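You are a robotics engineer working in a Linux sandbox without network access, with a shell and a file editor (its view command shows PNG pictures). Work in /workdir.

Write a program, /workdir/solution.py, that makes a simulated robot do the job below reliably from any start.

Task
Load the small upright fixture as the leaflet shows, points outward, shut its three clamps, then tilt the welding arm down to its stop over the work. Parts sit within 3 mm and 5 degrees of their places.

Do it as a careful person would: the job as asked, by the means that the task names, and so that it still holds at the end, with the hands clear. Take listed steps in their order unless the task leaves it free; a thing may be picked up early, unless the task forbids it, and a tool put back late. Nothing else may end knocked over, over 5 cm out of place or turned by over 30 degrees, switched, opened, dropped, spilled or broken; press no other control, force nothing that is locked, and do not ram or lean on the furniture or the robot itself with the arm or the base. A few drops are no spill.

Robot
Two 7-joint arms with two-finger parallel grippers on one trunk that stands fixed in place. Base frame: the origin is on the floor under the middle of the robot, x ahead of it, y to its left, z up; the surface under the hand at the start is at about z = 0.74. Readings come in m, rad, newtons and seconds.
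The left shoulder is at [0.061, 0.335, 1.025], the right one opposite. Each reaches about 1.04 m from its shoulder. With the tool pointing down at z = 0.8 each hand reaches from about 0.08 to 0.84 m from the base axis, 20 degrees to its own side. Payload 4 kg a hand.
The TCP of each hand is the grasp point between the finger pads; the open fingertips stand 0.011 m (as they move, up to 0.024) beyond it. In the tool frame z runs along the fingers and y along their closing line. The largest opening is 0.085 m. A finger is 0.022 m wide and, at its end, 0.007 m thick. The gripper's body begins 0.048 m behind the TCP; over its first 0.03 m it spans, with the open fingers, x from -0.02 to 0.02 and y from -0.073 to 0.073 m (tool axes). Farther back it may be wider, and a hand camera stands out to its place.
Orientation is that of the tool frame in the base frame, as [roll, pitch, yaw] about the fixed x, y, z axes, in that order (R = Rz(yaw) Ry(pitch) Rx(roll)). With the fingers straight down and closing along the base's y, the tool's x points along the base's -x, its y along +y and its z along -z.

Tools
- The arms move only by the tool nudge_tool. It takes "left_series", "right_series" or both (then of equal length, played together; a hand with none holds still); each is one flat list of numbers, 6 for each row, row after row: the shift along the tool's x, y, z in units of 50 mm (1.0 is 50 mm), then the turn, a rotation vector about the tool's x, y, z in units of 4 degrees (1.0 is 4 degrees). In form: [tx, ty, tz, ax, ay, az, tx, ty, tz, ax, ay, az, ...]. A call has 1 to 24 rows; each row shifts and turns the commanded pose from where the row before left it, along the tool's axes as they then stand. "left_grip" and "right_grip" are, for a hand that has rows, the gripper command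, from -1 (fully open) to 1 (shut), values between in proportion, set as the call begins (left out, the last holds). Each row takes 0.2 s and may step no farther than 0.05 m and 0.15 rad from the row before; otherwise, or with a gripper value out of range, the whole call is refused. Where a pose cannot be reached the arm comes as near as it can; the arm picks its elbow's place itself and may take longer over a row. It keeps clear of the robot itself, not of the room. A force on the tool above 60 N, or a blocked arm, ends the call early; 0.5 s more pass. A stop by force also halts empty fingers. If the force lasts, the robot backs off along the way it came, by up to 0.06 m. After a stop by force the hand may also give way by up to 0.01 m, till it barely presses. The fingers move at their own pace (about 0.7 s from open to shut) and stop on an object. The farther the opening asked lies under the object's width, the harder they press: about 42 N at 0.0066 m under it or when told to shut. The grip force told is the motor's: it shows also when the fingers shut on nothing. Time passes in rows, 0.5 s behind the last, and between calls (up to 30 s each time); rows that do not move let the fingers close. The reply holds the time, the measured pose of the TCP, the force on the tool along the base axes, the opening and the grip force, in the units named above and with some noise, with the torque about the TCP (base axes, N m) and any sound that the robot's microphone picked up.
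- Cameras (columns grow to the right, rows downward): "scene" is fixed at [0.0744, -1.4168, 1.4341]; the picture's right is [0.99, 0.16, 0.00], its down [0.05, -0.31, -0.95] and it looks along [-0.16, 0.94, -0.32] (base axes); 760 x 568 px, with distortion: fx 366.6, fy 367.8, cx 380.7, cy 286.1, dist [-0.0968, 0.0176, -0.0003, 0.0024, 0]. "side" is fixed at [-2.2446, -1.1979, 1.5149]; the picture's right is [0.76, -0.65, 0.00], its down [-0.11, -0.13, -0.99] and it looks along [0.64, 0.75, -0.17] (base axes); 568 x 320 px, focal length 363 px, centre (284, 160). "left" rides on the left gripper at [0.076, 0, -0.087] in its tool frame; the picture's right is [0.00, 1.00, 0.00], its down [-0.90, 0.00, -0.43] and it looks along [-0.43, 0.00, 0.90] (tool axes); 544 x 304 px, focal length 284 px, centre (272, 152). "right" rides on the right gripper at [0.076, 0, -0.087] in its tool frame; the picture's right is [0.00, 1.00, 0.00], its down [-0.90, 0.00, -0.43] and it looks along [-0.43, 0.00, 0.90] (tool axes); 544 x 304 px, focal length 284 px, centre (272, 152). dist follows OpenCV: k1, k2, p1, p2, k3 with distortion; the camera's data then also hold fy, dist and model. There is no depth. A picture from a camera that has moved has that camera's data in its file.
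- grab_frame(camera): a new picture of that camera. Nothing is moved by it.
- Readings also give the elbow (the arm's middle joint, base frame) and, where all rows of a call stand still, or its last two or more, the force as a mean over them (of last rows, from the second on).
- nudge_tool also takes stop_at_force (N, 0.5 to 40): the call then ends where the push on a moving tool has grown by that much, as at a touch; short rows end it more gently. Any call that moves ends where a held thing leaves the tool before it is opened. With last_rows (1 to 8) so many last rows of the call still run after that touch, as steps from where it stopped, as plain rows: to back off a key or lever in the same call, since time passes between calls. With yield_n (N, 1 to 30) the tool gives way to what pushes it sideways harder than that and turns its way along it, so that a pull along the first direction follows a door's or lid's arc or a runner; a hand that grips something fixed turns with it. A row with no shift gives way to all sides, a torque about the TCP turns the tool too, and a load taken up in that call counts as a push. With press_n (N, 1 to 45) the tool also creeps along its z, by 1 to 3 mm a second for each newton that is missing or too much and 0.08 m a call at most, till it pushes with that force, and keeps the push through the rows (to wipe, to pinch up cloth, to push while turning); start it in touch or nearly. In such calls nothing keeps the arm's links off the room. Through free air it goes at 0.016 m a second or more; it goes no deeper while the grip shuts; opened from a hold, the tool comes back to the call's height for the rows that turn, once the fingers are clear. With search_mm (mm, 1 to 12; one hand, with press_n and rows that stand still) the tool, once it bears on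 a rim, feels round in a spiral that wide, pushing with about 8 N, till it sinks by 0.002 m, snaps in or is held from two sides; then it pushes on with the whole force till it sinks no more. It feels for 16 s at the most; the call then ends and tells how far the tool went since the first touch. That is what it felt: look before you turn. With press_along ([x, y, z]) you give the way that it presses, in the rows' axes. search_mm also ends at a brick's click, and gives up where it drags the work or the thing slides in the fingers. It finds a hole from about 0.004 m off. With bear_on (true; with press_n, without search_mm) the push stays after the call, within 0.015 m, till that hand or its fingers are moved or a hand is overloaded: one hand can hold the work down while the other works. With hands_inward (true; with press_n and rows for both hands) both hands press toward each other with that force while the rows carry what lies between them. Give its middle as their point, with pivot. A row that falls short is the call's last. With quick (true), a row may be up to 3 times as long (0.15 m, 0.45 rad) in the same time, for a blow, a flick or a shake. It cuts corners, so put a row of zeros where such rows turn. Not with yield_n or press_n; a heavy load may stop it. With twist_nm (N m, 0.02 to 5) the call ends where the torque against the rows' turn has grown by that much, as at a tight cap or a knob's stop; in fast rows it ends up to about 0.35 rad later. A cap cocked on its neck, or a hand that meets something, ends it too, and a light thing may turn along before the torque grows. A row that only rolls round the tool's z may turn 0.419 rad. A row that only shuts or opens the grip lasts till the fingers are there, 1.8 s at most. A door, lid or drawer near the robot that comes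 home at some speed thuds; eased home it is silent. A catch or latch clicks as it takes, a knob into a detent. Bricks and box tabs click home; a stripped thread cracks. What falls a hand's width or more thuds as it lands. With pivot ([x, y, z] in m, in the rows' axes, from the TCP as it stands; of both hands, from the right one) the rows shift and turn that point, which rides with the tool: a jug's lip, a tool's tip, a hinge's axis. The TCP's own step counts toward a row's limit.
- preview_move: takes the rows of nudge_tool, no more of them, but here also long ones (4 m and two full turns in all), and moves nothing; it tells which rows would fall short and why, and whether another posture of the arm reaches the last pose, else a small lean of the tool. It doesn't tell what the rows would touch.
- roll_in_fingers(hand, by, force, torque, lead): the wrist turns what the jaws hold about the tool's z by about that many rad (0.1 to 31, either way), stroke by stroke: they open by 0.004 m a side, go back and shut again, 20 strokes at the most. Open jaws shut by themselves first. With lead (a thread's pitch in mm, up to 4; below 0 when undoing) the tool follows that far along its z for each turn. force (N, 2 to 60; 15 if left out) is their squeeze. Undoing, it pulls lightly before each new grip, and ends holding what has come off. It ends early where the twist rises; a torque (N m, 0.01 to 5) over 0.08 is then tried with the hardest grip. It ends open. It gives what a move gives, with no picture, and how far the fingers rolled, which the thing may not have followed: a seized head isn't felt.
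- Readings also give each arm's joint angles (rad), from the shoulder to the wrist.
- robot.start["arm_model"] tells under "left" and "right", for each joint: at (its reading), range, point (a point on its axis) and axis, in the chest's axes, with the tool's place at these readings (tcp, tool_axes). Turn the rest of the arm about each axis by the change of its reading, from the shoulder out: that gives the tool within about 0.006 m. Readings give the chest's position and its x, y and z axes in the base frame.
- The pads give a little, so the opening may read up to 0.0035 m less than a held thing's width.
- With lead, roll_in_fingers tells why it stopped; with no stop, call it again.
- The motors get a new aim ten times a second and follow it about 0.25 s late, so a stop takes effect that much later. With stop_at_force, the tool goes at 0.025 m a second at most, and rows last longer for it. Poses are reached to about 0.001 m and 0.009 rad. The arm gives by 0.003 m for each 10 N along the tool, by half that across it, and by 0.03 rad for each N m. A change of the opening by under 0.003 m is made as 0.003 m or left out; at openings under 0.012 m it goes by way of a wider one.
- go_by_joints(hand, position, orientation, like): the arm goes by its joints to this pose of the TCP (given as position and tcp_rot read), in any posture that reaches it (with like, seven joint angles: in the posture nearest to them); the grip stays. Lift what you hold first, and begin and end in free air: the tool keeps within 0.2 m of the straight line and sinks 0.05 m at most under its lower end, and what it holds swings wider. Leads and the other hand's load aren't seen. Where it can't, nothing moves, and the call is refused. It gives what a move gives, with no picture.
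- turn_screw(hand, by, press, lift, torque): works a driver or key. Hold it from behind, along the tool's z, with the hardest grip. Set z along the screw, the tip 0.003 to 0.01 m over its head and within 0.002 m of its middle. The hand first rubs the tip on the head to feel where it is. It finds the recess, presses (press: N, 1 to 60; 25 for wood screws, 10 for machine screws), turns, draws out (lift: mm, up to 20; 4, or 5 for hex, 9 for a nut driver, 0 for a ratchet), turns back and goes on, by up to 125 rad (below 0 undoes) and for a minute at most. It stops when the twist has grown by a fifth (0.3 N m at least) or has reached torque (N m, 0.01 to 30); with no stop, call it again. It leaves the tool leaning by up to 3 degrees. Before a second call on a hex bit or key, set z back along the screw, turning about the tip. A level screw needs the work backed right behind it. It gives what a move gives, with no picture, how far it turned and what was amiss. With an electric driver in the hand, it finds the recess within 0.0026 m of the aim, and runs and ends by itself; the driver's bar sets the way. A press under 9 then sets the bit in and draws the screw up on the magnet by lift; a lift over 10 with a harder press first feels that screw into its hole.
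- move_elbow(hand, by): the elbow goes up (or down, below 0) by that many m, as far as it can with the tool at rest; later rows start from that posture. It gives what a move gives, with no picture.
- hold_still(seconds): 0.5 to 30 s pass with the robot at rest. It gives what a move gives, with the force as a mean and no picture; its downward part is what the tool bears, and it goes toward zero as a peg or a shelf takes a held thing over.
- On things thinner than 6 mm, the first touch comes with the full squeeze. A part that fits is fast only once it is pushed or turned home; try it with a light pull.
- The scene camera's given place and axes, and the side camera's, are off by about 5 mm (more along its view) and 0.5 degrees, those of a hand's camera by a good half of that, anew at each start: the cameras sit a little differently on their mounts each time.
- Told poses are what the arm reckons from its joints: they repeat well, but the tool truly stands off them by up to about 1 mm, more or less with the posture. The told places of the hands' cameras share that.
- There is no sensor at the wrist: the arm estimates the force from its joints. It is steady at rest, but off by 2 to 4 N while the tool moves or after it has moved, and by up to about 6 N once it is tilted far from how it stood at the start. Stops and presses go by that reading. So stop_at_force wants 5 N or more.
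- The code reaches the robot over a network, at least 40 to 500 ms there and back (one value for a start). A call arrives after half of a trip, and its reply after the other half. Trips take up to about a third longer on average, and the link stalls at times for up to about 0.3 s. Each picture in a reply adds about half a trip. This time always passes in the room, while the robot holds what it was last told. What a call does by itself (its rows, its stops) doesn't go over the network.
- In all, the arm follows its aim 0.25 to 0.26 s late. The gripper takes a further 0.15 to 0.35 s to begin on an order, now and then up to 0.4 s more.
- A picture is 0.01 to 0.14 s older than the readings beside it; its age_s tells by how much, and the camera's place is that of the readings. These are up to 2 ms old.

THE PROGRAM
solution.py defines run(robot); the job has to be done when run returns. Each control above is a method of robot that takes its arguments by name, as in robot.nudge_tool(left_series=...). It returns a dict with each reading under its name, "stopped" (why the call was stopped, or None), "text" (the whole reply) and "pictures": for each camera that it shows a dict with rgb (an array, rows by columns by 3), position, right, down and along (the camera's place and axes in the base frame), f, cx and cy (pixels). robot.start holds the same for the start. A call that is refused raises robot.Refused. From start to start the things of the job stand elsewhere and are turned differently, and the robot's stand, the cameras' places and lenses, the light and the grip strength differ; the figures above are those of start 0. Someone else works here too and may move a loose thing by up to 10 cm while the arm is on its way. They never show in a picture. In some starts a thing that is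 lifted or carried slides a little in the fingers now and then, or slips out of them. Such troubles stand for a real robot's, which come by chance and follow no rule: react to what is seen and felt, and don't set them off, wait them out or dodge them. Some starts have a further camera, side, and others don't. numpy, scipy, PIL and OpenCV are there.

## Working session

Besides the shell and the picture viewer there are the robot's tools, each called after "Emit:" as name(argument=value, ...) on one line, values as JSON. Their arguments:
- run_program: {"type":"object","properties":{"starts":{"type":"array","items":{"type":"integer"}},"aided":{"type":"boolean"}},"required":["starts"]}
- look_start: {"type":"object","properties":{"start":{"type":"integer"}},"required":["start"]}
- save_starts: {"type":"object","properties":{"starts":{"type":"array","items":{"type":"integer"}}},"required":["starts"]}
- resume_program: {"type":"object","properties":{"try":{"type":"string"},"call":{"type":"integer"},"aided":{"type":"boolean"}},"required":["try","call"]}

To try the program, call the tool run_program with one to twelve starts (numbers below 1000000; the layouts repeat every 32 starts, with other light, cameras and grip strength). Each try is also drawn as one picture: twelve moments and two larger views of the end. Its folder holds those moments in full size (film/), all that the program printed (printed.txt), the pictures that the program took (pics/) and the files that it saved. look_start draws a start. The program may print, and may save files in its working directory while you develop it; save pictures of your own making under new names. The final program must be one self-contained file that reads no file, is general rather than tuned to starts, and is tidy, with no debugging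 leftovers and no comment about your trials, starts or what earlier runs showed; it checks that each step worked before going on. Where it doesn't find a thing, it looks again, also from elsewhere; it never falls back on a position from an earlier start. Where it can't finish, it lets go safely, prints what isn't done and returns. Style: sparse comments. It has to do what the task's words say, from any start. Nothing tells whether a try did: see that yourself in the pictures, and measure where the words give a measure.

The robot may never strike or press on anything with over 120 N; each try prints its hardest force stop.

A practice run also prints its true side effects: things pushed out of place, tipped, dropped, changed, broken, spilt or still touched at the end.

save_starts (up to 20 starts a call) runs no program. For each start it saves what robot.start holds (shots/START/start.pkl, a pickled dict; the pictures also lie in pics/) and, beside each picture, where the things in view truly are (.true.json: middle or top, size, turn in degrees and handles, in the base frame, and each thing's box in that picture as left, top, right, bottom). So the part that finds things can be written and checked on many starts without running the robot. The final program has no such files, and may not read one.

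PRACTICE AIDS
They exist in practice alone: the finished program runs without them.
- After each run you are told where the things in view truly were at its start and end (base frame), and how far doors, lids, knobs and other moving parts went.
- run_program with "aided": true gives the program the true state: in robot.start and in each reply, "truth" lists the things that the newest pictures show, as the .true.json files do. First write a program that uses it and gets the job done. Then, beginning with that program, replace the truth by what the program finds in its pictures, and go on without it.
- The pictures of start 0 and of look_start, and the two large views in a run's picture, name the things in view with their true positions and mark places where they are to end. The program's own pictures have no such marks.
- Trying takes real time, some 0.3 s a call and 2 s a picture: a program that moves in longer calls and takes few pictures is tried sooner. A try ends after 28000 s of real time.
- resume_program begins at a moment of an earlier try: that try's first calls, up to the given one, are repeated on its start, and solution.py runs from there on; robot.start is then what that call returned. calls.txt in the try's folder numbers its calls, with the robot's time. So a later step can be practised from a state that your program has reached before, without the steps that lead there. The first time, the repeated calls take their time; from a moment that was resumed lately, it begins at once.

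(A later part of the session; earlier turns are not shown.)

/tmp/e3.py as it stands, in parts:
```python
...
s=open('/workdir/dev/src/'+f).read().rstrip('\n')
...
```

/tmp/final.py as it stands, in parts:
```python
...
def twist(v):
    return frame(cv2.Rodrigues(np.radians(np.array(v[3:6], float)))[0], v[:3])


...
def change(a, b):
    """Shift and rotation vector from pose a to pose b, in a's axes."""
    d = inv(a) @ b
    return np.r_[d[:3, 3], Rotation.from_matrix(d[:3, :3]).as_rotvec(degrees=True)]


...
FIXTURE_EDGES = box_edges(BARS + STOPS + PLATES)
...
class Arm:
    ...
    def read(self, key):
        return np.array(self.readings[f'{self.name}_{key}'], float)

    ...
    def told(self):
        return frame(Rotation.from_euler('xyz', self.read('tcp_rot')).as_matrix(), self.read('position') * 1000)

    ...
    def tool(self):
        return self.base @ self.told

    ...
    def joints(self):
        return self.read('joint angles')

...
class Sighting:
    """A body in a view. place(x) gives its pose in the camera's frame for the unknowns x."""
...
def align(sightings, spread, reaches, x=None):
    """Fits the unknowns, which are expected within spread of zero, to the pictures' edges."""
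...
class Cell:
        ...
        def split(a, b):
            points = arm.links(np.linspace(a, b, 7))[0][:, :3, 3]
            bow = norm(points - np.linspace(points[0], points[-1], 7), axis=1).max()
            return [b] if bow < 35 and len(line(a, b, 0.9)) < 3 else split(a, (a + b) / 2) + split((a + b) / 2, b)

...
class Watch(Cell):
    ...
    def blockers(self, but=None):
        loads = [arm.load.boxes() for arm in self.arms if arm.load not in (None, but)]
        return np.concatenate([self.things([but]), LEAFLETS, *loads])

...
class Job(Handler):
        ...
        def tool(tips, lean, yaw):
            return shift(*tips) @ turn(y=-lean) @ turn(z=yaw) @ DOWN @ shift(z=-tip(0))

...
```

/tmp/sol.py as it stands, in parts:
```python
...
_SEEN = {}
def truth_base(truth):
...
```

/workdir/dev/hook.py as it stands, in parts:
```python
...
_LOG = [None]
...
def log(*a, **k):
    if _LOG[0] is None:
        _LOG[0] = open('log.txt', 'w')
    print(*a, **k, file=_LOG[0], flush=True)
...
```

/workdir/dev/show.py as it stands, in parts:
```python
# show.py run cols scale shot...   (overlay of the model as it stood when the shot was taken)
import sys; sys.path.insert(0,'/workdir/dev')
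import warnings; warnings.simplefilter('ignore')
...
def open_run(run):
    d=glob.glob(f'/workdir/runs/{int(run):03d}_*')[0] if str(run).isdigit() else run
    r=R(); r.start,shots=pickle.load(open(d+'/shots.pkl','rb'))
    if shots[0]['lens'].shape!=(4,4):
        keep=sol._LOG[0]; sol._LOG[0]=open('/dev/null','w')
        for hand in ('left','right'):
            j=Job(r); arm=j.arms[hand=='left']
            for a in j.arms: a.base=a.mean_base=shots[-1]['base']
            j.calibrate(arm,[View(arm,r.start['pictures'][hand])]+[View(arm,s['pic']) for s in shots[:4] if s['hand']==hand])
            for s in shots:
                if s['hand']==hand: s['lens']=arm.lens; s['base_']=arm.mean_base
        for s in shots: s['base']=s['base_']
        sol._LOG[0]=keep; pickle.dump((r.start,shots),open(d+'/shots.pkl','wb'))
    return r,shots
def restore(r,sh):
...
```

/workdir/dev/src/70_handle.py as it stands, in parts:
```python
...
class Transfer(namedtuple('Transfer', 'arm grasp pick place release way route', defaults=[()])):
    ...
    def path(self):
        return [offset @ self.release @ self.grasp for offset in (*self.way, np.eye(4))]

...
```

```bash
cd /workdir; cat > dev/puts.py <<'E'
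import sys,re,glob
import numpy as np
rows=[]
for run in sys.argv[1:]:
  for f in sorted(glob.glob(f'/workdir/runs/{run}_*/log.txt')):
    L=open(f).read().split('\n'); cur=None
    for l in L:
        if l.startswith(('PUT','PICK','SETBACK')):
            if cur and cur['low']: rows.append(cur)
            cur=None
            m=re.match(r'PUT (\w+) upright (\w+) (\w+) upright',l)
            if m: cur=dict(f=f.split('/')[3],side=m[1],err=None,low=[],piv=[],errs=[])
        elif cur is not None:
            if l.startswith('hold '):
                v=[np.array(x.split(),float) for x in re.findall(r'\[([^\]]*)\]',l)]
                if len(v)>2:
                    if not cur['low']: cur['err']=v[2]
                    else: cur['piv'].append(v[1][1]); cur['errs'].append(v[2])
            elif l.startswith('lowered'): cur['low'].append(float(l.split()[-1]))
    if cur and cur['low']: rows.append(cur)
rows=[r for r in rows if r['err'] is not None]
print(len(rows),'puts; first-try fails',sum(len(r['low'])>1 for r in rows))
E=np.array([r['err'][:2]*(1,1 if r['side']=='left' else -1) for r in rows]); ok=np.array([len(r['low'])==1 for r in rows])
print('mean',E.mean(0).round(2),'sd',E.std(0).round(2))
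for a in np.arange(-4,3,.5):
    m=(E[:,0]>=a)&(E[:,0]<a+.5); my=(E[:,1]>=a)&(E[:,1]<a+.5); print(a,'x:',m.sum(),(m&~ok).sum(),' y:',my.sum(),(my&~ok).sum())
for r in rows:
    if len(r['low'])>1: print(r['f'],r['side'],r['err'],np.round(r['low']),np.round(r['piv']))
E
python dev/puts.py 016 017 018 019 023 024 025
```

```text
132 puts; first-try fails 4
mean [-0.14  0.18] sd [1.05 0.48]
-4.0 x: 1 1  y: 0 0
-3.5 x: 0 0  y: 0 0
-3.0 x: 1 1  y: 0 0
-2.5 x: 1 0  y: 0 0
-2.0 x: 7 1  y: 0 0
-1.5 x: 11 0  y: 0 0
-1.0 x: 18 0  y: 10 1
-0.5 x: 27 0  y: 27 1
0.0 x: 29 0  y: 57 1
0.5 x: 17 0  y: 30 1
1.0 x: 13 0  y: 7 0
1.5 x: 4 0  y: 1 0
2.0 x: 2 0  y: 0 0
2.5 x: 0 0  y: 0 0
025_start117 right [-2.9 -0.8  1.2 -0.4  1. ] [27. 19. 19.  3.] [ 0. -2. -1.]
025_start130 right [-3.9  0.2 -1.8  0.1  0. ] [18. 10. 22. 13. 24. 24.] [-10. -11.  -7. -11.  -2.  -0.]
025_start130 right [-1.8 -0.  -2.2  0.3  1. ] [21. 15.  3.] [-4. -3.]
025_start130 left [-4.6 -0.9 -1.4  0.8  0. ] [16. 15.  7.  9.  4.] [11. 11. 11.  2.]
```

```bash
cd /workdir; export OMP_NUM_THREADS=1 OPENBLAS_NUM_THREADS=1; grep -nE "shot (2[7-9]|3[0-9]) " runs/025_start130/log.txt | head -20; timeout 200 python dev/show.py runs/025_start130 2 1.6 30p 31 38 37
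```

```text
382:   shot 27 hold foot
395:   shot 28 settle foot
432:   shot 29 inspect upright
461:   shot 30 inspect upright
471:   shot 31 confirm upright
481:   shot 32 hold upright
492:   shot 33 hold upright
524:   shot 34 inspect upright
534:   shot 35 confirm upright
544:   shot 36 hold upright
559:   shot 37 hold upright
567:   shot 38 hold upright
581:   shot 39 hold upright
```

View /tmp/a.png

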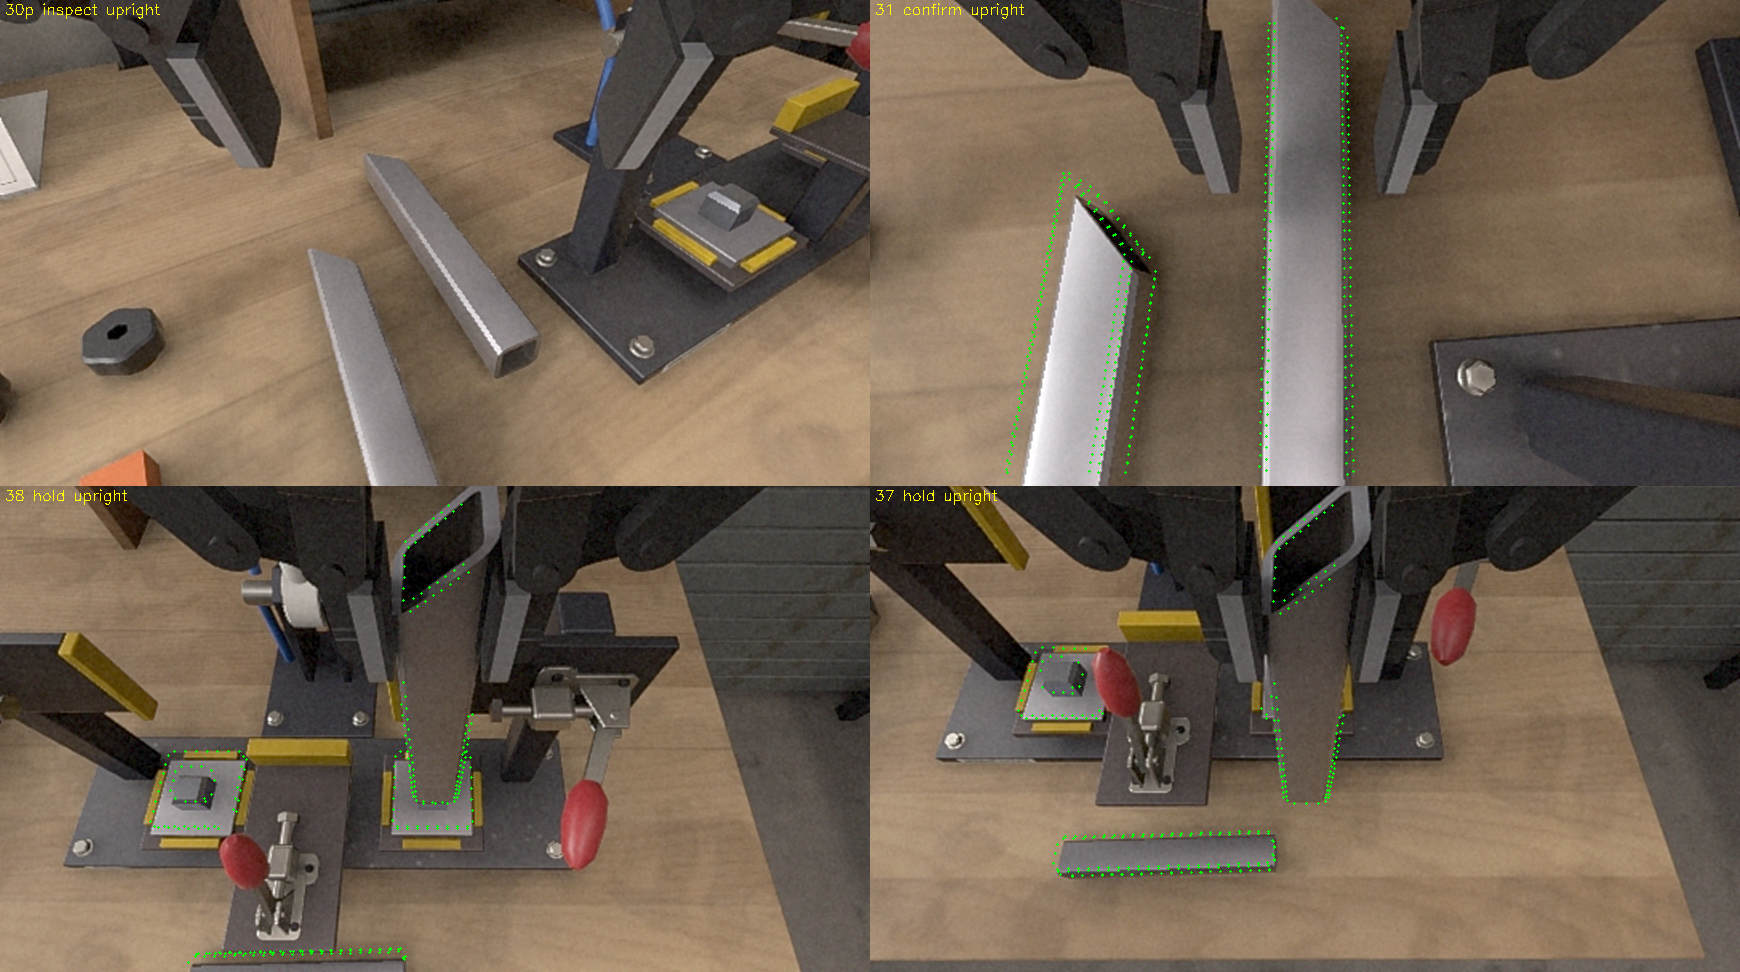

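```bash
cd /workdir; grep -E "^register|^   shot|^locate|^calibrate|go_by|swung" runs/025_start130/log.txt | sed -E 's/ +/ /g; s/\[ /[/g; s/ \]/]/g' | awk '/^ shot/{s=$0; next} /^register/{printf "%s | %s\n", s, $0; next} /^locate/{n=split($0,a,"ERR"); print "      ERR" a[2]; next} {print substr($0,1,150)}' | head -90
```

```text
calibrate left 0 0.93 [2.39 -1.84 0.11 -0.01 0. -0.09] [0.15 1.21 0.77 -0. -0.07 0.08] [(96, 0.99), (96, 0.97), (96, 0.98), (293, 0.92), (371, 0.91), 
 #10 t=30 cpu=5 go_by {'hand': 'left'} -> [59.7 587.5 311.9] [-7.5 -16.3 -47.6] w=85.3 F=[-0.5 -1.9 0.2] 
 swung [0.47 0.53 0.66 1.27 -0.63 1.41 -2.08] 0.0
 #11 t=32 cpu=5 go_by {'hand': 'left'} -> [13.5 810. 356.4] [-9.6 -10.6 -21.8] w=85.3 F=[0.9 -0.2 0.1] 
 swung [-0.06 0.41 0.44 1.23 -0.42 1.54 -2.27] 0.01
 #12 t=34 cpu=5 go_by {'hand': 'left'} -> [-118.1 982.5 406.] [-7. -4.7 5.4] w=85.3 F=[1.3 -0.6 0.6] 
 swung [-0.59 0.3 0.22 1.19 -0.21 1.67 -2.45] 0.0
 #13 t=36 cpu=5 go_by {'hand': 'left'} -> [-301.1 1068.4 460.2] [0.1 0. 34.9] w=85.3 F=[2.8 -0.3 0.3] 
 swung [-1.11 0.19 -0. 1.16 0. 1.8 -2.64] 0.05
calibrate right 0 0.93 [-3.57 -1.4 1.33 -0.06 0. 0.41] [1.62 -0.93 0.81 -0.07 -0.09 0.06] [(96, 0.98), (96, 0.94), (96, 0.98), (338, 0.92), (367, 0.92
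 shot 4 inspect foot | register [-0.4 0.29 -0.49 0.08 0.06 0.16] 282 0.83
      ERR [-0.3 0.3 -0.1 -0.5 0.]
 shot 5 confirm foot | register [0.09 -0.81 -2.11 0.05 0.06 0.04] 94 0.73
      ERR [-0.2 -0.6 -0.3 -0.4 0.]
 shot 6 hold foot | register [0.19 0.2 -0.03 -0.01 0.02 0.02] 80 0.69
 shot 7 hold foot | register [-1.1 0.46 -0.76 -0.04 -0.07 0.03] 175 0.65
 shot 8 inspect foot | register [-0.19 1.91 0.11 -0.18 -0.04 -0.] 116 0.85
      ERR [0.6 -0.7 -0.1 0.2 0.]
 shot 9 confirm foot | register [-0.26 1.97 -0.04 -0.15 -0.06 -0.02] 184 0.77
      ERR [0.8 -1. -0.1 0.1 0.]
 shot 10 hold foot | register [-0.1 1.49 0. -0.12 -0.05 -0.03] 276 0.81
 shot 11 hold foot | register [0.49 0.05 0.58 -0.13 0.21 0.04] 485 0.86
 shot 12 hold foot | register [-0.28 0.41 1.38 -0.11 0.38 -0.13] 599 0.83
 shot 13 hold foot | register [0.46 0.1 1.04 -0.13 0.15 -0.01] 455 0.81
 shot 14 settle foot | register [0.89 0.43 0.61 -0.06 0.12 0.12] 435 0.76
      ERR [0.3 -0.5 -0.4 0.3 0.]
 #81 t=172 cpu=36 go_by {'hand': 'right'} -> [-136.4 -287.5 146.4] [25.5 23.1 -164.6] w=26.8 F=[1.8 1.41 1.09] 
 swung [-1.59 0.61 -0.96 2.2 1.75 0.34 -0.6] 0.02
 #82 t=174 cpu=36 go_by {'hand': 'right'} -> [-254. -429.6 242.4] [44.9 6.3 -154.8] w=26.8 F=[2.29 2.01 0.59] 
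 swung [-1.82 0.36 -0.75 2.12 1.9 0.12 -0.25] 0.02
 #83 t=176 cpu=36 go_by {'hand': 'right'} -> [-59.5 -470.4 256.6] [51.1 -0.1 -115.9] w=26.8 F=[1.3 0.21 2.5] 
 swung [-1.4 0.6 -0.4 1.67 2.1 -0.34 0.02] 0.03
 #84 t=179 cpu=36 go_by {'hand': 'right'} -> [85.8 -408.3 204.] [41.8 -14.5 -72.4] w=26.8 F=[2.1 0.02 2.3] 
 swung [-0.97 0.83 -0.05 1.21 2.29 -0.81 0.29] 0.02
 #85 t=181 cpu=36 go_by {'hand': 'right'} -> [158.1 -273.5 125.1] [16.9 -13.4 -18.5] w=26.8 F=[0.81 -1.09 1.4] 
 swung [-0.54 1.07 0.3 0.76 2.49 -1.28 0.56] 0.02
 #86 t=183 cpu=36 go_by {'hand': 'right'} -> [167.6 -114.3 92.6] [0.1 13.2 30.] w=26.8 F=[-1.89 -1.91 -0.89] 
 swung [-0.12 1.31 0.65 0.3 2.69 -1.74 0.84] 0.03
 shot 15 inspect foot | register [0.37 0.7 0.32 -0.07 0.02 0.04] 169 0.65
      ERR [-2.9 1.6 -0. -0.1 0.]
 shot 16 confirm foot | register [0.25 0.48 0.5 -0.03 0.03 -0.01] 81 0.47
      ERR [-4.2 1.6 -0. -0.2 0.]
 shot 17 examine foot | register [-1.17 1. -0.79 -0.1 -0.17 0.08] 272 0.74
 shot 18 examine foot | register [0.11 1.24 -0.04 -0.1 -0.05 0.12] 201 0.52
      ERR [-1.3 1.6 -3.5 0.2 0.]
 shot 19 inspect foot | register [0.35 0.9 0.21 -0.07 0.02 0.06] 186 0.66
      ERR [-2.7 1.7 -3.7 -0.1 0.]
 shot 20 confirm foot | register [0.26 0.31 0.38 -0.02 0.03 -0.] 82 0.5
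      ERR [-3.1 1.6 -3.8 -1. 0.]
 shot 21 hold foot | register [0.06 0.06 0.17 -0.01 0.01 0.] 88 0.44
 shot 22 hold foot | register [0.16 0.59 0.11 -0.05 0.02 -0.03] 67 0.58
 shot 23 inspect foot | register [0.07 1.12 -0.51 -0.08 0. 0.1] 176 0.87
      ERR [0.2 -0.1 -0.1 0.1 0.]
 shot 24 confirm foot | register [-0.13 1.16 -0.98 -0.07 0.02 0.1] 274 0.85
      ERR [0.4 -0. -0.2 0.6 0.]
 shot 25 hold foot | register [-0.48 1.18 -1.19 -0.08 0.01 0.09] 343 0.79
 shot 26 hold foot | register [0.17 1.14 -0.97 -0.06 0.05 -0.] 615 0.89
 shot 27 hold foot | register [-1.14 0.86 -0.52 -0.04 0.4 -0.01] 601 0.76
 shot 28 settle foot | register [0.26 0.95 -0.98 -0.04 -0.01 -0.01] 630 0.86
      ERR [0.2 0.1 0.3 -0. 0.]
 shot 29 inspect upright | register [-0.17 -0.03 -0.5 -0.01 -0.05 0.03] 335 0.56
      ERR [-7.6 -0.5 0.3 0.4 90.]
 shot 30 inspect upright | register [-0.01 -0.3 -0.48 0.01 -0.02 0.04] 314 0.57
      ERR [-7.6 -0.5 0.3 0.5 90.]
 shot 31 confirm upright | register [-0.13 0.16 -0.25 -0.02 -0.03 0.02] 128 0.38
      ERR [-8.4 0.2 0.2 0.4 90.]
 shot 32 hold upright | register [-0.17 0.03 -0.17 -0.01 -0.02 0.02] 88 0.56
 shot 33 hold upright | register [1.03 0.54 0.41 -0.11 0.17 0.03] 239 0.66
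 shot 34 inspect upright | register [-2.44 0.51 -2.93 0.03 -0.22 -0.14] 433 0.82
      ERR [0.7 -2.2 -0.1 -0.5 0.]
 shot 35 confirm upright | register [-1.54 0.61 -0.26 0.01 -0.11 -0.08] 329 0.77
      ERR [-0.6 -2.3 -0.1 -4.5 0.]
 shot 36 hold upright | register [-1.49 0.93 0.11 -0.05 -0.12 -0.11] 341 0.76
 shot 37 hold upright | register [0.72 1.81 1.49 -0.15 -0.03 0.12] 328 0.65
 shot 38 hold upright | register [0.43 -0.08 -0.47 0.09 0.08 0.07] 643 0.48
 shot 39 hold upright | register [0.2 0.2 -1.54 0.06 0.09 0.01] 674 0.47
 shot 40 hold upright | register [-0.03 0.04 -0.26 0.01 0.13 -0.04] 687 0.5
 shot 41 hold upright | register [0.2 0.04 1.85 -0.06 -0.03 0.1] 537 0.6
 shot 42 hold upright | register [-0.16 0.48 -0.19 0.04 0.06 0.09] 528 0.52
 shot 43 hold upright | register [-0.84 0.48 -1.74 -0.03 0.12 0.06] 396 0.49
 shot 44 hold upright | register [-0.64 0.84 -1.91 -0.04 0.08 -0.1] 334 0.52
 shot 45 hold upright | register [0.11 0.17 -0.01 -0.02 0.01 0.02] 10 0.45
 shot 46 inspect upright | register [-0.78 0.48 -1.86 -0.36 -0.19 0.28] 425 0.62
      ERR [-40.4 -42.4 79.9 -114.5 90.]
 shot 47 survey | register [0.02 -1.04 -1.39 0.02 0.02 0.2] 605 0.56
 #312 t=636 cpu=90 go_by {'hand': 'right'} -> [292.3 -119.5 366.2] [29.2 -46.8 -40.5] w=85.3 F=[1.9 1.4 1.2] 
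 swung [0.16 0.75 0.97 1.23 1.77 -0.81 0.62] 0.02
 #313 t=638 cpu=90 go_by {'hand': 'right'} -> [347.4 -159.9 442.3] [64.2 -43.2 -83.7] w=85.3 F=[4.3 1.61 2.1] 
 swung [0.13 0.76 0.87 1.19 1.43 -0.48 0.49] 0.03
 #314 t=640 cpu=90 go_by {'hand': 'right'} -> [350.4 -222.4 478.3] [79.6 -20.9 -112.2] w=85.3 F=[3.99 2.61 1.5] 
```

```bash
cd /workdir; export OMP_NUM_THREADS=1 OPENBLAS_NUM_THREADS=1; cat dev/tcal.py | head -40; cat > dev/bases.py <<'E'
import sys; sys.path.insert(0,'/workdir/dev')
from show import *
for run in sys.argv[1:]:
    r,shots=open_run(run); sol._SEEN.clear(); B=truth_base(r.start['truth'])
    L=open(run+'/log.txt').read().split('\n')
    sup=np.array([[float(x) for x in l.split(']')[1].split()] for l in L if l.startswith('register')]); sup=sup[sup[:,0]>200,1]
    out=run.split('/')[-1]+' sup %.2f %.2f'%(np.median(sup),np.percentile(sup,15))
    for hand in ('left','right'):
        sh=[s for s in shots[4:] if s['hand']==hand]
        if sh: out+=' %s(%d) %s lens %s'%(hand[0],len(sh),change(np.eye(4),sh[-1]['base']@inv(B)).round(1),change(np.eye(4),sh[-1]['lens']).round(1))
    print(out.replace('  ',' ').replace('  ',' '),flush=True)
E
timeout 500 python dev/bases.py runs/025_start* runs/023_start*
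```

```text
import sys; sys.path.insert(0,'/workdir/dev')
from show import *
rng=np.random.default_rng(1)
for run in sys.argv[2:]:
    r,shots=open_run(run)
    for hand in ('left','right'):
      for trial in range(int(sys.argv[1])):
        j=Job(r); arm=j.arms[hand=='left']; B=shots[-1]['base']@twist(np.r_[rng.normal(0,2.5,2),0,0,0,rng.normal(0,0.8)]*bool(trial))
        for a in j.arms: a.base=a.mean_base=B
        off=np.r_[rng.normal(0,(2.5,2.5,4,.27,.27,.27))]*bool(trial)
        arm.mount=arm.mount@twist(off)
        vs=[View(arm,r.start['pictures'][hand])]+[View(arm,s['pic']) for s in shots[:4] if s['hand']==hand]
        for v in vs: v.told=v.told@twist(off)
        t=time.time(); j.calibrate(arm,vs); print('     ',run[-8:],'off',off[:3].round(1),'net',(off+arm.lens[:6]).round(1),round(time.time()-t,1))
025_start111 sup 0.88 0.57 l(52) [ 1.3 0.8 0.2 0. -0.1 -0. ] lens [-0.9 1.4 -2.9 -0.2 -0.1 -0.1] r(2) [ 1. -1.5 -0.1 -0.1 -0.1 0. ] lens [-0.4 1.4 -1.9 0.2 -0.1 -0.1]
025_start112 sup 0.89 0.80 l(51) [ 0.3 0.5 -0.3 0. 0. -0. ] lens [ 0.7 2. 3. 0.1 -0.1 -0.1] r(10) [-0.7 -0.6 -0.6 0. 0. 0.1] lens [-3.9 -0.1 -2.3 0.1 0. -0.1]
025_start113 sup 0.86 0.72 l(59) [ 0.3 -1.1 0.4 -0. 0. -0. ] lens [-0.5 1.9 -3.9 -0.1 0.2 0. ] r(6) [ 1.3 -1.2 0.8 -0. -0. -0.2] lens [-1.5 2.6 -1.9 0.1 -0.1 -0.1]
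025_start114 sup 0.82 0.65 l(17) [-0.2 -1.1 1. -0. 0. -0.2] lens [-0.4 -2. 4.5 -0.1 0.1 -0.3] r(56) [ 1.6 -1.2 0.6 -0. -0. -0.1] lens [-0.7 -2.9 4.8 0.1 -0.1 0.3]
025_start115 sup 0.88 0.83 l(54) [-0.2 -0.1 0.2 0. 0. -0. ] lens [ 3.2 -3.3 -7.7 -0.1 -0.1 -0. ] r(10) [ 0.3 -0.6 -0.1 0. 0. 0. ] lens [ 0.4 2.7 7.8 -0.2 -0.2 0.1]
025_start116 sup 0.81 0.74 l(54) [ 1.2 -0. 1.1 -0. -0. -0.1] lens [-1.9 -1.9 -0.4 0.3 -0.1 0. ] r(4) [ 0. -0. -0.4 0. 0.1 -0. ] lens [ 0.2 0.2 -0.1 0. -0.3 0.2]
025_start117 sup 0.83 0.76 l(64) [ 0. 0. 0.9 -0. -0. -0.1] lens [ 1.7 0.7 -2.4 -0.3 -0.1 0. ] r(24) [ 1.7 -0.1 0.2 0. -0.1 -0. ] lens [-3.2 0.5 4.2 -0.2 -0.2 0.2]
025_start128 sup 0.84 0.80 l(46) [ 0.8 -0.1 0.5 -0. 0. 0.1] lens [-3. -1.4 -2.7 0.1 0.4 -0.3] r(17) [ 0. -0.6 -0.6 -0. 0. -0. ] lens [-0.4 -1.3 -4. -0. 0.1 -0.2]
025_start129 sup 0.74 0.64 l(44) [-0.1 1.4 0.7 0. 0. -0. ] lens [ 0.5 -0.3 1.9 -0.2 -0.2 0.2] r(14) [ 0.8 -0.4 0.1 0.1 -0. 0. ] lens [ 1.2 1.9 3.3 0.1 0. -0.2]
025_start130 sup 0.66 0.52 l(6) [ 1.9 -0.8 0.1 -0. 0. -0.1] lens [ 0.2 1.2 0.8 -0. -0.1 0.1] r(96) [-1.7 -2.2 1.4 -0.1 0. 0.3] lens [ 1.6 -0.9 0.8 -0.1 -0.1 0.1]
025_start131 sup 0.89 0.84 l(47) [ 1.8 -0.3 0.1 -0. -0. -0. ] lens [ 0.6 -1.4 1.5 -0.1 0. 0.3] r(7) [-0.3 -1.3 0. -0. 0. -0.1] lens [ 2. -3.2 -0.3 0.2 0.3 -0.1]
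025_start132 sup 0.90 0.84 l(50) [ 0.8 -0.1 0.1 -0. 0. 0. ] lens [ 1. -0.9 -0.2 0. 0. -0.1] r(12) [-0.8 -0.1 -0.5 -0. 0. -0.1] lens [-2.5 0.3 7.9 0. 0.2 0.1]
023_start100 sup 0.76 0.69 l(69) [ 0.4 -0.6 1. -0. 0. -0.1] lens [-1.9 -0.6 -2.1 0.2 -0.4 0.1] r(20) [ 0.5 -3. -1. -0.1 -0. 0.1] lens [-0.5 -1.5 2.6 -0. 0.1 -0. ]
023_start79 sup 0.73 0.67 l(56) [-0.1 -0.4 1. 0. 0. -0.1] lens [-4. -0.6 6.9 0.1 -0.1 -0. ] r(4) [ 0.7 -1.6 0.2 -0. 0. -0.1] lens [ 1.5 3.1 -1. 0.3 -0. 0. ]
023_start80 sup 0.73 0.62 l(61) [ 2.4 -0.1 1.2 -0. -0. 0. ] lens [-0.8 0.7 0.3 0. -0.2 -0. ] r(10) [ 0.2 -0.9 -0.3 0. -0. -0. ] lens [ 1.2 1.9 4.4 0. -0.1 0.4]
023_start81 sup 0.88 0.80 l(44) [ 1.1 0. 0.7 -0. 0. 0. ] lens [-0.2 -0.6 -2.6 0. 0.4 -0.3] r(7) [ 1.5 -0.9 0.2 -0. -0. -0.1] lens [-1.2 -1.4 3.7 0.2 0.1 0.2]
023_start82 sup 0.84 0.78 l(6) [ 0.7 0.1 -0.1 -0. 0. 0.1] lens [-0.1 -1.2 -0.7 -0.3 0.1 -0.2] r(58) [ 0.8 -1.4 0.8 -0.1 -0. -0. ] lens [-3.4 0.9 2. 0.2 0.1 0. ]
023_start83 sup 0.86 0.78 l(56) [-0.4 -0.3 0.4 -0. 0. -0.1] lens [ 0.8 0.7 2.7 0.2 -0. -0.1] r(14) [ 0.1 -0.9 0.5 0. 0. -0. ] lens [-4.9 3.3 3.5 0.2 -0.1 -0.3]
023_start84 sup 0.86 0.81 l(54) [ 0.2 -0.4 0.3 -0. 0. -0.1] lens [ 0.5 -1.3 4.1 -0.1 -0.1 0. ] r(7) [ 0.1 -0.3 0.1 0.1 0. 0.2] lens [ 1.5 1.8 -2.5 0.3 0.1 0.2]
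023_start85 sup 0.67 0.58 l(106) [-0. -1.1 1.4 -0.1 0. -0.1] lens [-1.3 0.1 4.2 0.5 -0.3 -0. ] r(4) [ 1.3 -1.4 0.7 -0.1 -0. -0.1] lens [ 0.3 -1.5 5.1 -0.1 0.1 -0.1]Traceback (most recent call last):
  File "/workdir/dev/bases.py", line 6, in <module>
    sup=np.array([[float(x) for x in l.split(']')[1].split()] for l in L if l.startswith('register')]); sup=sup[sup[:,0]>200,1]
                                                                                                                ~~~^^^^^
IndexError: too many indices for array: array is 1-dimensional, but 2 were indexed
```

```bash
cd /workdir; export OMP_NUM_THREADS=1 OPENBLAS_NUM_THREADS=1; cat > dev/treg.py <<'E'
import sys; sys.path.insert(0,'/workdir/dev')
from show import *
sol._LOG[0]=open('/dev/null','w')
r,shots=open_run(sys.argv[1]); B=truth_base(r.start['truth'])
for k,sh in list(enumerate(shots))[int(sys.argv[2]):int(sys.argv[3])]:
    j,arm,v=restore(r,sh)
    if arm.load: arm.load.pose=arm.tool@arm.hold
    s=Sighting(v,FIXTURE_EDGES,lambda x: inv(arm.mean_base@v.told@twist(x)@arm.lens),j.blockers())
    x=align([s],(0.8,0.8,0.8,.12,.12,.12),(3,2,1.5)); s0=s.support
    y=align([s],(2,2,2,.3,.3,.3),(9,7,5,4,3,2,1.5))
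    d=arm.mean_base@v.told@twist(y)@inv(v.told)@inv(arm.mean_base)
    print(k,sh['hand'][0],sh['tag'][:14].ljust(14),s.count,'%.2f -> %.2f'%(s0,s.support),y.round(1),'world',change(np.eye(4),d).round(1),arm.joints.round(1))
E
timeout 500 python dev/treg.py runs/025_start130 2 70 | sed -E 's/ +/ /g; s/\[ /[/g; s/ \]/]/g'
```

```text
2 r 365 0.92 -> 0.93 [-0.2 -1.5 -1.3 0.1 -0. -0.3] world [-2.8 -1.3 -0.2 -0.2 0.1 0.3] [-1.4 0.3 -1.2 1.6 0.3 1.4 -2.7]
3 r 265 0.87 -> 0.91 [2.7 0.4 -2. 0.1 0.1 -0.3] world [-4.4 -0.7 1.3 -0.1 -0. 0.3] [-0.9 0.9 -1.1 0.5 0.8 1.9 -1.5]
4 r inspect foot 282 0.83 -> 0.84 [-1.7 0.4 -0.9 0.1 0.3 0.2] world [0.7 -0.2 0.7 -0.4 0.2 -0.] [-0.6 1.3 -1.1 0.8 0.9 1.6 -1.]
5 r confirm foot 94 0.73 -> 0.92 [-0.5 -1.2 -3. 0. 0.1 0.3] world [2.1 -1.2 2.2 -0.2 0.1 -0.2] [-0.7 1.2 -1.1 1.1 1.1 1.3 -1.2]
6 r hold foot 74 0.69 -> 0.83 [-0.7 -1.4 -3.2 0. 0.1 0.2] world [2.3 -1.3 2.4 -0.1 0.1 -0.2] [-0.6 1.2 -1.1 1.1 1.1 1.3 -1.2]
7 r hold foot 165 0.65 -> 0.83 [-0.2 0.1 1.8 -0.2 -0. 0.2] world [1.3 1.4 -1.2 0.2 -0.1 -0.2] [-0.6 1.2 -0.9 0.9 0.9 1.4 -2.2]
8 r inspect foot 115 0.85 -> 0.92 [-0. 2.3 -0.8 -0.2 -0.1 0.] world [-2.6 -1.8 -0.3 -0.1 0.2 0.] [-1.7 1.6 -1.7 1.6 1.1 1.3 0.9]
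9 r confirm foot 179 0.77 -> 0.79 [-0.3 2.3 0.1 -0.2 -0.2 0.] world [-2.6 -1.1 -1.1 0. 0.2 0.] [-1.7 1.7 -1.7 1.6 1.1 1.2 1.]
10 r hold foot 272 0.81 -> 0.85 [-0.3 2. -0.1 -0.2 -0.2 0.1] world [-2.4 -1. -0.7 0. 0.3 -0.] [-1.6 1.7 -1.6 1.6 1.1 1.1 1.]
11 r hold foot 481 0.86 -> 0.90 [-0.2 -0.3 0.3 -0.3 0.5 0.1] world [-0.5 -1.6 -1.2 -0.5 0.3 -0.1] [-1.3 0.9 -1.2 2.3 1.7 0.7 -1.1]
12 r hold foot 599 0.83 -> 0.90 [-1.9 0.3 1.8 -0.2 1. -0.] world [0.2 -1.3 -3.1 -0.9 0.2 -0.3] [-1.3 1.3 -1.3 2.4 2.5 0.9 -1.5]
13 r hold foot 456 0.81 -> 0.90 [-1.5 -0. 1.6 -0.2 0.9 -0.] world [0.3 -1.3 -2.7 -0.8 0.2 -0.2] [-1.3 1.3 -1.3 2.4 2.5 0.9 -1.5]
14 r settle foot 485 0.76 -> 0.86 [0. -0.3 0.5 -0.3 0.5 0.1] world [-0.6 -1.7 -1.4 -0.5 0.3 -0.1] [-1.2 0.9 -1.2 2.2 1.6 0.6 -1.1]
15 r inspect foot 155 0.65 -> 0.82 [-0.9 2.2 0.3 -0.2 -0. 0.1] world [3.3 1. 0. 0.1 -0.2 -0.1] [-0.1 1.3 0.7 0.3 2.7 -1.7 0.8]
16 r confirm foot 73 0.47 -> 0.71 [-0. 3.8 -1.2 -0.2 0.1 -0.2] world [2.5 -2.1 2.4 -0.1 -0.1 0.3] [-0. 1.2 0.8 0.9 2.4 -1.3 0.1]
17 r examine foot 269 0.74 -> 0.84 [-2.4 2.2 -2.4 0. -0.2 -0.1] world [3.1 -0.7 2.6 -0. -0.1 -0.1] [-0.5 1.3 0.3 0.4 2.4 -1.7 2.1]
18 r examine foot 200 0.52 -> 0.78 [-2.1 2.8 -0.2 -0.2 0. -0.1] world [3.3 -0.3 1.9 0.1 -0.2 0.1] [-0.1 0.9 0.6 1.2 2.5 -1.1 1.4]
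19 r inspect foot 177 0.66 -> 0.84 [0.5 2.1 2.5 -0.2 0. 0.1] world [2.7 2.3 -2. 0.1 -0.1 -0.1] [-0.1 1.3 0.7 0.3 2.6 -1.7 0.9]
20 r confirm foot 76 0.50 -> 0.70 [0.2 3.5 -1.4 -0.2 0.1 -0.4] world [2.1 -2. 2.4 -0.1 -0.1 0.4] [0. 1.2 0.9 0.9 2.3 -1.4 0.1]
21 r hold foot 80 0.44 -> 0.66 [-0. 3.7 -1.6 -0.2 0.1 -0.4] world [2. -2.3 2.7 -0.1 -0.1 0.4] [0. 1.2 0.9 0.9 2.3 -1.4 0.1]
22 r hold foot 70 0.58 -> 0.74 [1.7 1.1 -1.1 -0. 0.1 0.1] world [0.5 2. 1. 0.2 -0. -0.] [0.9 0.7 0.8 2. 2.4 -0.8 0.4]
23 l inspect foot 176 0.87 -> 0.89 [-0.7 1.9 -2. -0.1 0. 0.] world [-2.6 0.6 1.3 -0. 0.1 -0.] [0.9 1.1 -0.8 1.4 1.5 1.3 -2.2]
24 l confirm foot 269 0.85 -> 0.81 [-0.1 1.7 -1.4 -0.1 -0. -0.] world [-2.2 0.1 0.6 -0. 0.1 0.] [1. 1.2 -0.7 1.4 1.6 1.3 -2.3]
25 l hold foot 332 0.79 -> 0.82 [-0.6 1.7 -1.5 -0. 0. 0.1] world [-2.4 0.5 0.7 0. 0. -0.1] [0.9 1.2 -0.7 1.4 1.6 1.3 -2.3]
26 l hold foot 583 0.90 -> 0.90 [0.4 1.1 -1.1 -0.1 -0. 0.] world [-1.7 -0.3 0.5 0. 0.1 0.] [1.1 1.3 -0.7 0.9 1.6 1.4 -1.9]
27 l hold foot 592 0.76 -> 0.85 [0.1 1.1 -0.8 0. 0.1 -0.] world [-1.1 -0.3 0.5 -0.1 -0. 0.] [1. 1.3 -0.7 0.7 1.5 1.3 -1.7]
28 l settle foot 631 0.86 -> 0.87 [0.3 1.3 -1.1 0. -0. -0.] world [-1.4 -0.3 0.6 0. -0. 0.] [1.1 1.3 -0.7 0.9 1.5 1.3 -1.9]
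29 r inspect uprigh 345 0.56 -> 0.83 [2.5 4.2 1.3 -0.2 0.3 0.4] world [6. 1.4 1. 0.3 -0.4 0.] [1.2 0.8 1. 1.8 2.6 -0.7 -0.6]
30 r inspect uprigh 336 0.57 -> 0.85 [2.9 4.3 1.4 -0.1 0.3 0.4] world [5.8 1.8 0.5 0.4 -0.3 -0.] [1.2 0.7 1. 1.8 2.6 -0.7 -0.6]
31 r confirm uprigh 116 0.38 -> 0.60 [-1.4 2.1 3.5 -0. 0.2 -0.1] world [3.2 -1.2 -3.9 0.2 -0. 0.2] [0.4 1.2 0.6 0.8 2.5 -1.5 -0.]
32 r hold upright 82 0.56 -> 0.65 [-1.4 1.7 3.4 0. 0.2 -0.1] world [2.6 -1.2 -3.8 0.2 0. 0.1] [0.4 1.2 0.6 0.9 2.6 -1.5 -0.]
33 r hold upright 227 0.66 -> 0.77 [3.4 1.6 0.5 -0.1 -0. 0.] world [2.9 1.5 1.8 -0. -0. -0.] [1.2 1.7 1.6 1.2 2.7 -1.1 -1.4]
34 r inspect uprigh 432 0.82 -> 0.93 [-5. 0.7 -4.8 0. -0. -0.1] world [5.8 1. 4.1 0. -0.1 0.1] [0.2 1. 0.6 0.6 2.6 -1.7 2.1]
35 r confirm uprigh 327 0.77 -> 0.79 [-3.8 -0.4 -4.7 -0.1 -0.3 -0.1] world [5.4 1.2 2.7 0.3 -0.2 -0.1] [0.4 0.9 0.6 0.9 2.6 -1.5 2.1]
36 r hold upright 340 0.76 -> 0.80 [-4.2 2. -3.5 0.1 -0.2 -0.3] world [5.6 1.6 2.9 0. -0.4 0.1] [0.4 0.9 0.6 0.9 2.6 -1.4 2.1]
37 r hold upright 330 0.64 -> 0.87 [-0.2 1.7 -0.4 -0.6 0.3 0.3] world [4.3 1.6 3.2 0.4 -0.6 -0.1] [0.4 0.6 1.1 1.8 2.6 -1.2 0.9]
38 r hold upright 641 0.47 -> 0.91 [-0.9 1.7 -1.2 -0.6 0.3 0.3] world [4.3 0.8 3.2 0.4 -0.6 -0.1] [0.3 0.7 1.1 1.5 2.6 -1.3 0.8]
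39 r hold upright 659 0.47 -> 0.93 [-1.1 2.1 -1.1 -0.5 0.3 0.3] world [4.6 0.9 3.3 0.4 -0.5 -0.1] [0.3 0.7 1.1 1.5 2.6 -1.3 0.8]
40 r hold upright 690 0.50 -> 0.88 [-0.9 2.4 -0.4 -0.5 0.2 0.3] world [4.4 0.6 3.1 0.3 -0.5 -0.1] [0.4 0.5 1.1 1.7 2.5 -1.1 0.9]
41 r hold upright 538 0.60 -> 0.91 [-0.3 2. -0. -0.5 0. 0.3] world [4.1 0.5 2.9 0.2 -0.5 -0.2] [0.4 0.4 1. 1.9 2.4 -0.8 1.]
42 r hold upright 525 0.51 -> 0.88 [-0.2 1.7 0.3 -0.6 -0.1 0.2] world [4.1 0. 2.6 0.1 -0.6 -0.2] [0.3 0.3 0.9 2.1 2.2 -0.6 1.2]
43 r hold upright 345 0.50 -> 0.85 [-0.3 2.1 0.7 -0.5 -0.2 0.1] world [3.9 -0.8 2.8 -0. -0.5 -0.2] [0.2 0.2 0.8 2.2 1.8 -0.5 1.7]
44 r hold upright 323 0.53 -> 0.91 [-0.5 2. 0.7 -0.5 -0.2 0.1] world [3.9 -1. 2.8 -0. -0.5 -0.2] [0.1 0.2 0.8 2.3 1.6 -0.5 1.9]
45 r hold upright 6 0.45 -> 1.00 [-2.1 1.9 1.9 -0.3 -0.3 -0.] world [5.1 -0.3 0.8 0. -0.3 -0.2] [-0.2 0.8 0.7 1.5 1.8 -1.2 1.9]
46 r inspect uprigh 445 0.62 -> 0.88 [-2.4 2. -2.6 -0.4 -0.1 0.1] world [3.9 -0.7 3.6 0.2 -0.3 -0.2] [-0. 0.9 0.9 0.9 2.4 -1.6 1.2]
47 r survey 537 0.56 -> 0.94 [-1.3 1.8 -2.1 -0.5 0.1 0.3] world [4.4 0.2 3.8 0.3 -0.5 -0.2] [0.2 0.7 1.2 1.3 2.4 -1.5 0.9]
48 r inspect uprigh 149 0.89 -> 0.93 [-0.1 -0.3 -1.7 0.1 0.1 0.1] world [0.8 -0.5 1.3 -0.1 -0. -0.1] [-0. 0.8 0.4 1. -0.2 1.1 -0.2]
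49 r inspect uprigh 343 0.72 -> 0.82 [-2.5 0.1 -0. -0.1 -0. -0.1] world [2.5 -1. 0.2 0.1 -0.1 0.] [-0.9 1.3 -1.3 1. -2.2 -1.3 1.]
50 r confirm uprigh 96 0.63 -> 0.71 [0.9 -0.4 -0.5 -0. 0. 0.1] world [-1.1 0.3 0.5 0.1 0. -0.] [-0.5 1.3 -1.1 0.8 -2.1 -1.4 0.7]
51 r hold upright 78 0.63 -> 0.81 [-0.5 1.2 1.6 -0.1 -0. 0.1] world [1.8 1.5 -0.7 0.1 -0. -0.1] [-0.5 1.3 -1.1 0.8 -2.1 -1.4 0.7]
52 r hold upright 228 0.64 -> 0.61 [-0.2 1.2 2.2 -0.2 0.4 -0.3] world [-1.5 -4. -1.7 -0.3 -0. 0.5] [-0.5 1.2 -0.7 0.8 -2.5 -1.3 -2.1]
53 r hold upright 216 0.63 -> 0.62 [-0.5 1.3 2.4 -0.2 0.3 -0.3] world [-2. -3.7 -1.6 -0.2 0. 0.4] [-0.5 1.2 -0.7 0.8 -2.5 -1.3 -2.1]
54 r inspect uprigh 161 0.82 -> 0.84 [1.2 -0.1 -1.5 0. 0.2 0.1] world [0.7 -1.7 1. -0.2 -0. -0.1] [-0.3 0.8 0. 1.2 -0.1 1. 0.4]
55 r confirm uprigh 127 0.77 -> 0.78 [0.1 -1.4 -1. 0. 0.1 0.] world [1.2 1.1 0.6 -0. -0.1 -0.] [-0.8 1.1 -0.5 1. -0.1 1. 1.6]
56 r hold upright 123 0.75 -> 0.78 [0.1 -1.4 -1.3 0. 0.1 0.] world [1.2 1.1 0.9 -0. -0.1 -0.] [-0.7 1.1 -0.5 1. -0.1 1. 1.6]
57 r hold upright 235 0.82 -> 0.89 [-3.4 0.6 -1.1 -0.2 0.1 -0.4] world [3.1 -2.8 -0.2 -0.1 -0.4 0.1] [-0.8 1.1 -0.2 1. -0.9 1.4 -1.1]
58 r inspect uprigh 446 0.93 -> 0.92 [-1.4 1.3 -3.3 -0.1 -0.2 0.2] world [2.8 -0.6 3.4 0. -0.2 -0.2] [-0.3 0.9 0.3 0.7 -0.3 1.6 -1.6]
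59 r confirm uprigh 449 0.81 -> 0.88 [-1.9 2.2 -2.2 -0.1 -0.2 -0.3] world [2.7 -1.3 2.4 -0. -0.3 0.] [-0.5 0.9 0.1 0.9 -0.5 1.4 -1.4]
60 r hold upright 476 0.80 -> 0.90 [-1.7 2.5 -1.9 -0. -0.2 -0.3] world [2.8 -1.2 2. -0.1 -0.3 0.1] [-0.5 1. 0.1 0.8 -0.5 1.4 -1.4]
61 r hold upright 585 0.58 -> 0.89 [-0. 1.7 0.2 -0.6 -0. 0.] world [3.6 -0. 3. 0. -0.6 -0.] [-0.2 0.2 0.3 2.2 -0.6 0.5 -2.1]
62 r hold upright 546 0.55 -> 0.89 [0. 2. -0.4 -0.5 -0.1 0.1] world [3.3 -0.2 2.8 0. -0.5 -0.2] [-0.1 0.3 0.4 2. -0.5 0.6 -2.4]
63 r hold upright 531 0.58 -> 0.87 [-0.1 2.4 -0.4 -0.4 -0.1 0.1] world [3.5 -0.2 3. 0. -0.4 -0.1] [-0.1 0.3 0.4 1.9 -0.5 0.6 -2.4]
64 r hold upright 524 0.60 -> 0.88 [-0.1 2.2 -0.2 -0.5 -0.1 0.1] world [3.5 -0.6 2.8 -0. -0.5 -0.2] [-0.2 0.2 0.3 2. -0.6 0.5 -2.2]
65 r settle upright 674 0.59 -> 0.85 [0.2 1.7 0.2 -0.5 -0.1 -0.1] world [3.4 -0.3 3.1 -0.1 -0.5 -0.1] [-0.3 0.1 0.3 2.3 -0.9 0.4 -1.7]
66 r inspect uprigh 105 0.55 -> 0.76 [1.1 4.1 1.3 -0.4 0.3 -0.] world [7.2 -0.9 2.1 -0. -0.5 0.1] [0.2 0.6 -0.5 1.5 0.4 1. 1.7]
67 r inspect uprigh 108 0.52 -> 0.78 [1.5 4.1 0.9 -0.4 0.3 -0.] world [7.1 -0.6 2.4 -0. -0.5 0.1] [0.2 0.6 -0.5 1.6 0.4 1. 1.7]
68 r confirm uprigh 76 0.68 -> 0.78 [-0.5 0.3 -1.9 -0.2 -0.1 0.2] world [-0.6 -0.7 2.3 -0.1 -0.2 -0.2] [0.1 1.1 -0.6 1.1 0.4 1.3 2.4]
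69 r hold upright 77 0.79 -> 0.76 [-0.5 0.2 -1.5 -0.2 -0. 0.2] world [-0.8 -0.6 1.6 -0. -0.2 -0.2] [0.1 1.1 -0.6 1.1 0.4 1.3 2.4]
```

```bash
cd /workdir; cat dev/src/10_geom.py | sed -n 1,110p; cat dev/off.py | head -40
```

```text
"""Loads the upright fixture, shuts its clamps and tilts the welding arm down.

Lengths are in mm, angles in degrees, poses are 4 x 4 matrices. The world frame is the fixture's:
origin on the bench between the nests, x toward the welding arm, y to the left, z up.
"""
import heapq
import itertools
import math
from collections import Counter, namedtuple
from contextlib import suppress
from copy import copy
from dataclasses import dataclass, replace
from functools import cached_property, lru_cache, partial

import cv2
import numpy as np
from numpy.linalg import inv, norm
from scipy.spatial import ConvexHull
from scipy.spatial.transform import Rotation


class Setback(Exception):
    """A step did not work out; the job goes on from what a new look shows."""


class Lost(Setback):
    """A part is not where it was thought to be."""

    def __init__(self, part, how='is not where it was'):
        super().__init__(f'the {part.kind.name} {how}')
        self.part = part


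class Missing(Exception):
    """A search has found nothing."""


class NoWay(Setback):
    """No motion was found for a step; nothing has been touched."""


SETBACKS = (Setback, ValueError, IndexError)  # the latter two come of a fit or a search with nothing to work on


# ---------------------------------------------------------------- geometry

CORNERS = np.array(list(itertools.product((-1., 1.), repeat=3)))


def unit(v):
    return v / np.maximum(norm(v, axis=-1, keepdims=True), 1e-9)


def frame(axes, origin=(0, 0, 0)):
    pose = np.eye(4)
    pose[:3, :3], pose[:3, 3] = axes, origin
    return pose


def shift(x=0., y=0., z=0.):
    return frame(np.eye(3), (x, y, z))


def twist(v):
    return frame(cv2.Rodrigues(np.radians(np.array(v[3:6], float)))[0], v[:3])


def turn(x=0., y=0., z=0.):
    return twist((0, 0, 0, x, y, z))


def about(point, rotation):
    return shift(*point) @ rotation @ inv(shift(*point))


def change(a, b):
    """Shift and rotation vector from pose a to pose b, in a's axes."""
    d = inv(a) @ b
    return np.r_[d[:3, 3], Rotation.from_matrix(d[:3, :3]).as_rotvec(degrees=True)]


def roll_pitch_yaw(pose):
    yaw = math.atan2(pose[1, 0], pose[0, 0])
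    rest = turn(z=-math.degrees(yaw)) @ pose
    return [math.atan2(-rest[1, 2], rest[1, 1]), math.atan2(-rest[2, 0], rest[0, 0]), yaw]


def apart(a, b):
    d = change(a, b)
    return norm(d[:3]), norm(d[3:])


def carry(pose, points):
    return np.asarray(points, float) @ pose[:3, :3].T + pose[:3, 3]


def dense(path, step, angle):
    """The poses along a path, at most step and angle apart."""
    poses = [path[0]]
    for a, b in zip(path, path[1:]):
        d = change(a, b)
        n = max(1, int(np.ceil(max(norm(d[:3]) / step, norm(d[3:]) / angle) - 1e-6)))
        poses += [a @ twist(d * k / n) for k in range(1, n + 1)]
    return np.array(poses)


def straightened(path):
    """A path without the poses at which it just goes on as before."""
    bends = [b for a, b, c in zip(path, path[1:], path[2:]) if norm(change(a, b) - change(b, c)) > 0.01]
    return path[:1] + bends + path[1:][-1:]
import sys,subprocess,pickle,json,time,glob
import os
if not os.environ.get('NOBUILD'): subprocess.run([sys.executable,'/workdir/dev/build.py','out=/tmp/sol.py'],stdout=subprocess.DEVNULL)
sys.path.insert(0,'/tmp')
from sol import *
import sol
sol._LOG[0]=sys.stdout
class R:
    class Refused(Exception): pass
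def load_start(s):
    r=R(); r.start=pickle.load(open(f'/workdir/shots/{s}/start.pkl','rb'))
    T={}
    for c in ('scene','right','left','side'):
        try:
            for t in json.load(open(f'/workdir/shots/{s}/pics/000_{c}.true.json'))['things']: T[t['name']+str(t['centre'])]=t
        except FileNotFoundError: pass
    r.truth=list(T.values()); return r
def draw(view,items,sc=2,g=0.7,rgb=None):
    im=cv2.resize((255*(rgb[...,::-1]/255.)**g).astype(np.uint8),None,fx=sc,fy=sc,interpolation=cv2.INTER_CUBIC)
    for edges,pose,bl,col,*oh in items:
        P,_,_=view.edge_samples(edges,inv(view.pose)@pose,inv(pose)@bl)
        for u,v in (view.project(carry(inv(view.pose)@pose,P))+.5)*sc-.5: cv2.circle(im,(int(round(u)),int(round(v))),1,col,-1)
    return im[::-1,::-1].copy()
def mont(ims,cols,out='/tmp/a.png'):
    h=max(i.shape[0] for i in ims);w=max(i.shape[1] for i in ims); rows=(len(ims)+cols-1)//cols
    M=np.zeros((rows*h,cols*w,3),np.uint8)
    for k,i in enumerate(ims): M[k//cols*h:k//cols*h+i.shape[0],k%cols*w:k%cols*w+i.shape[1]]=i
    cv2.imwrite(out,M)
```

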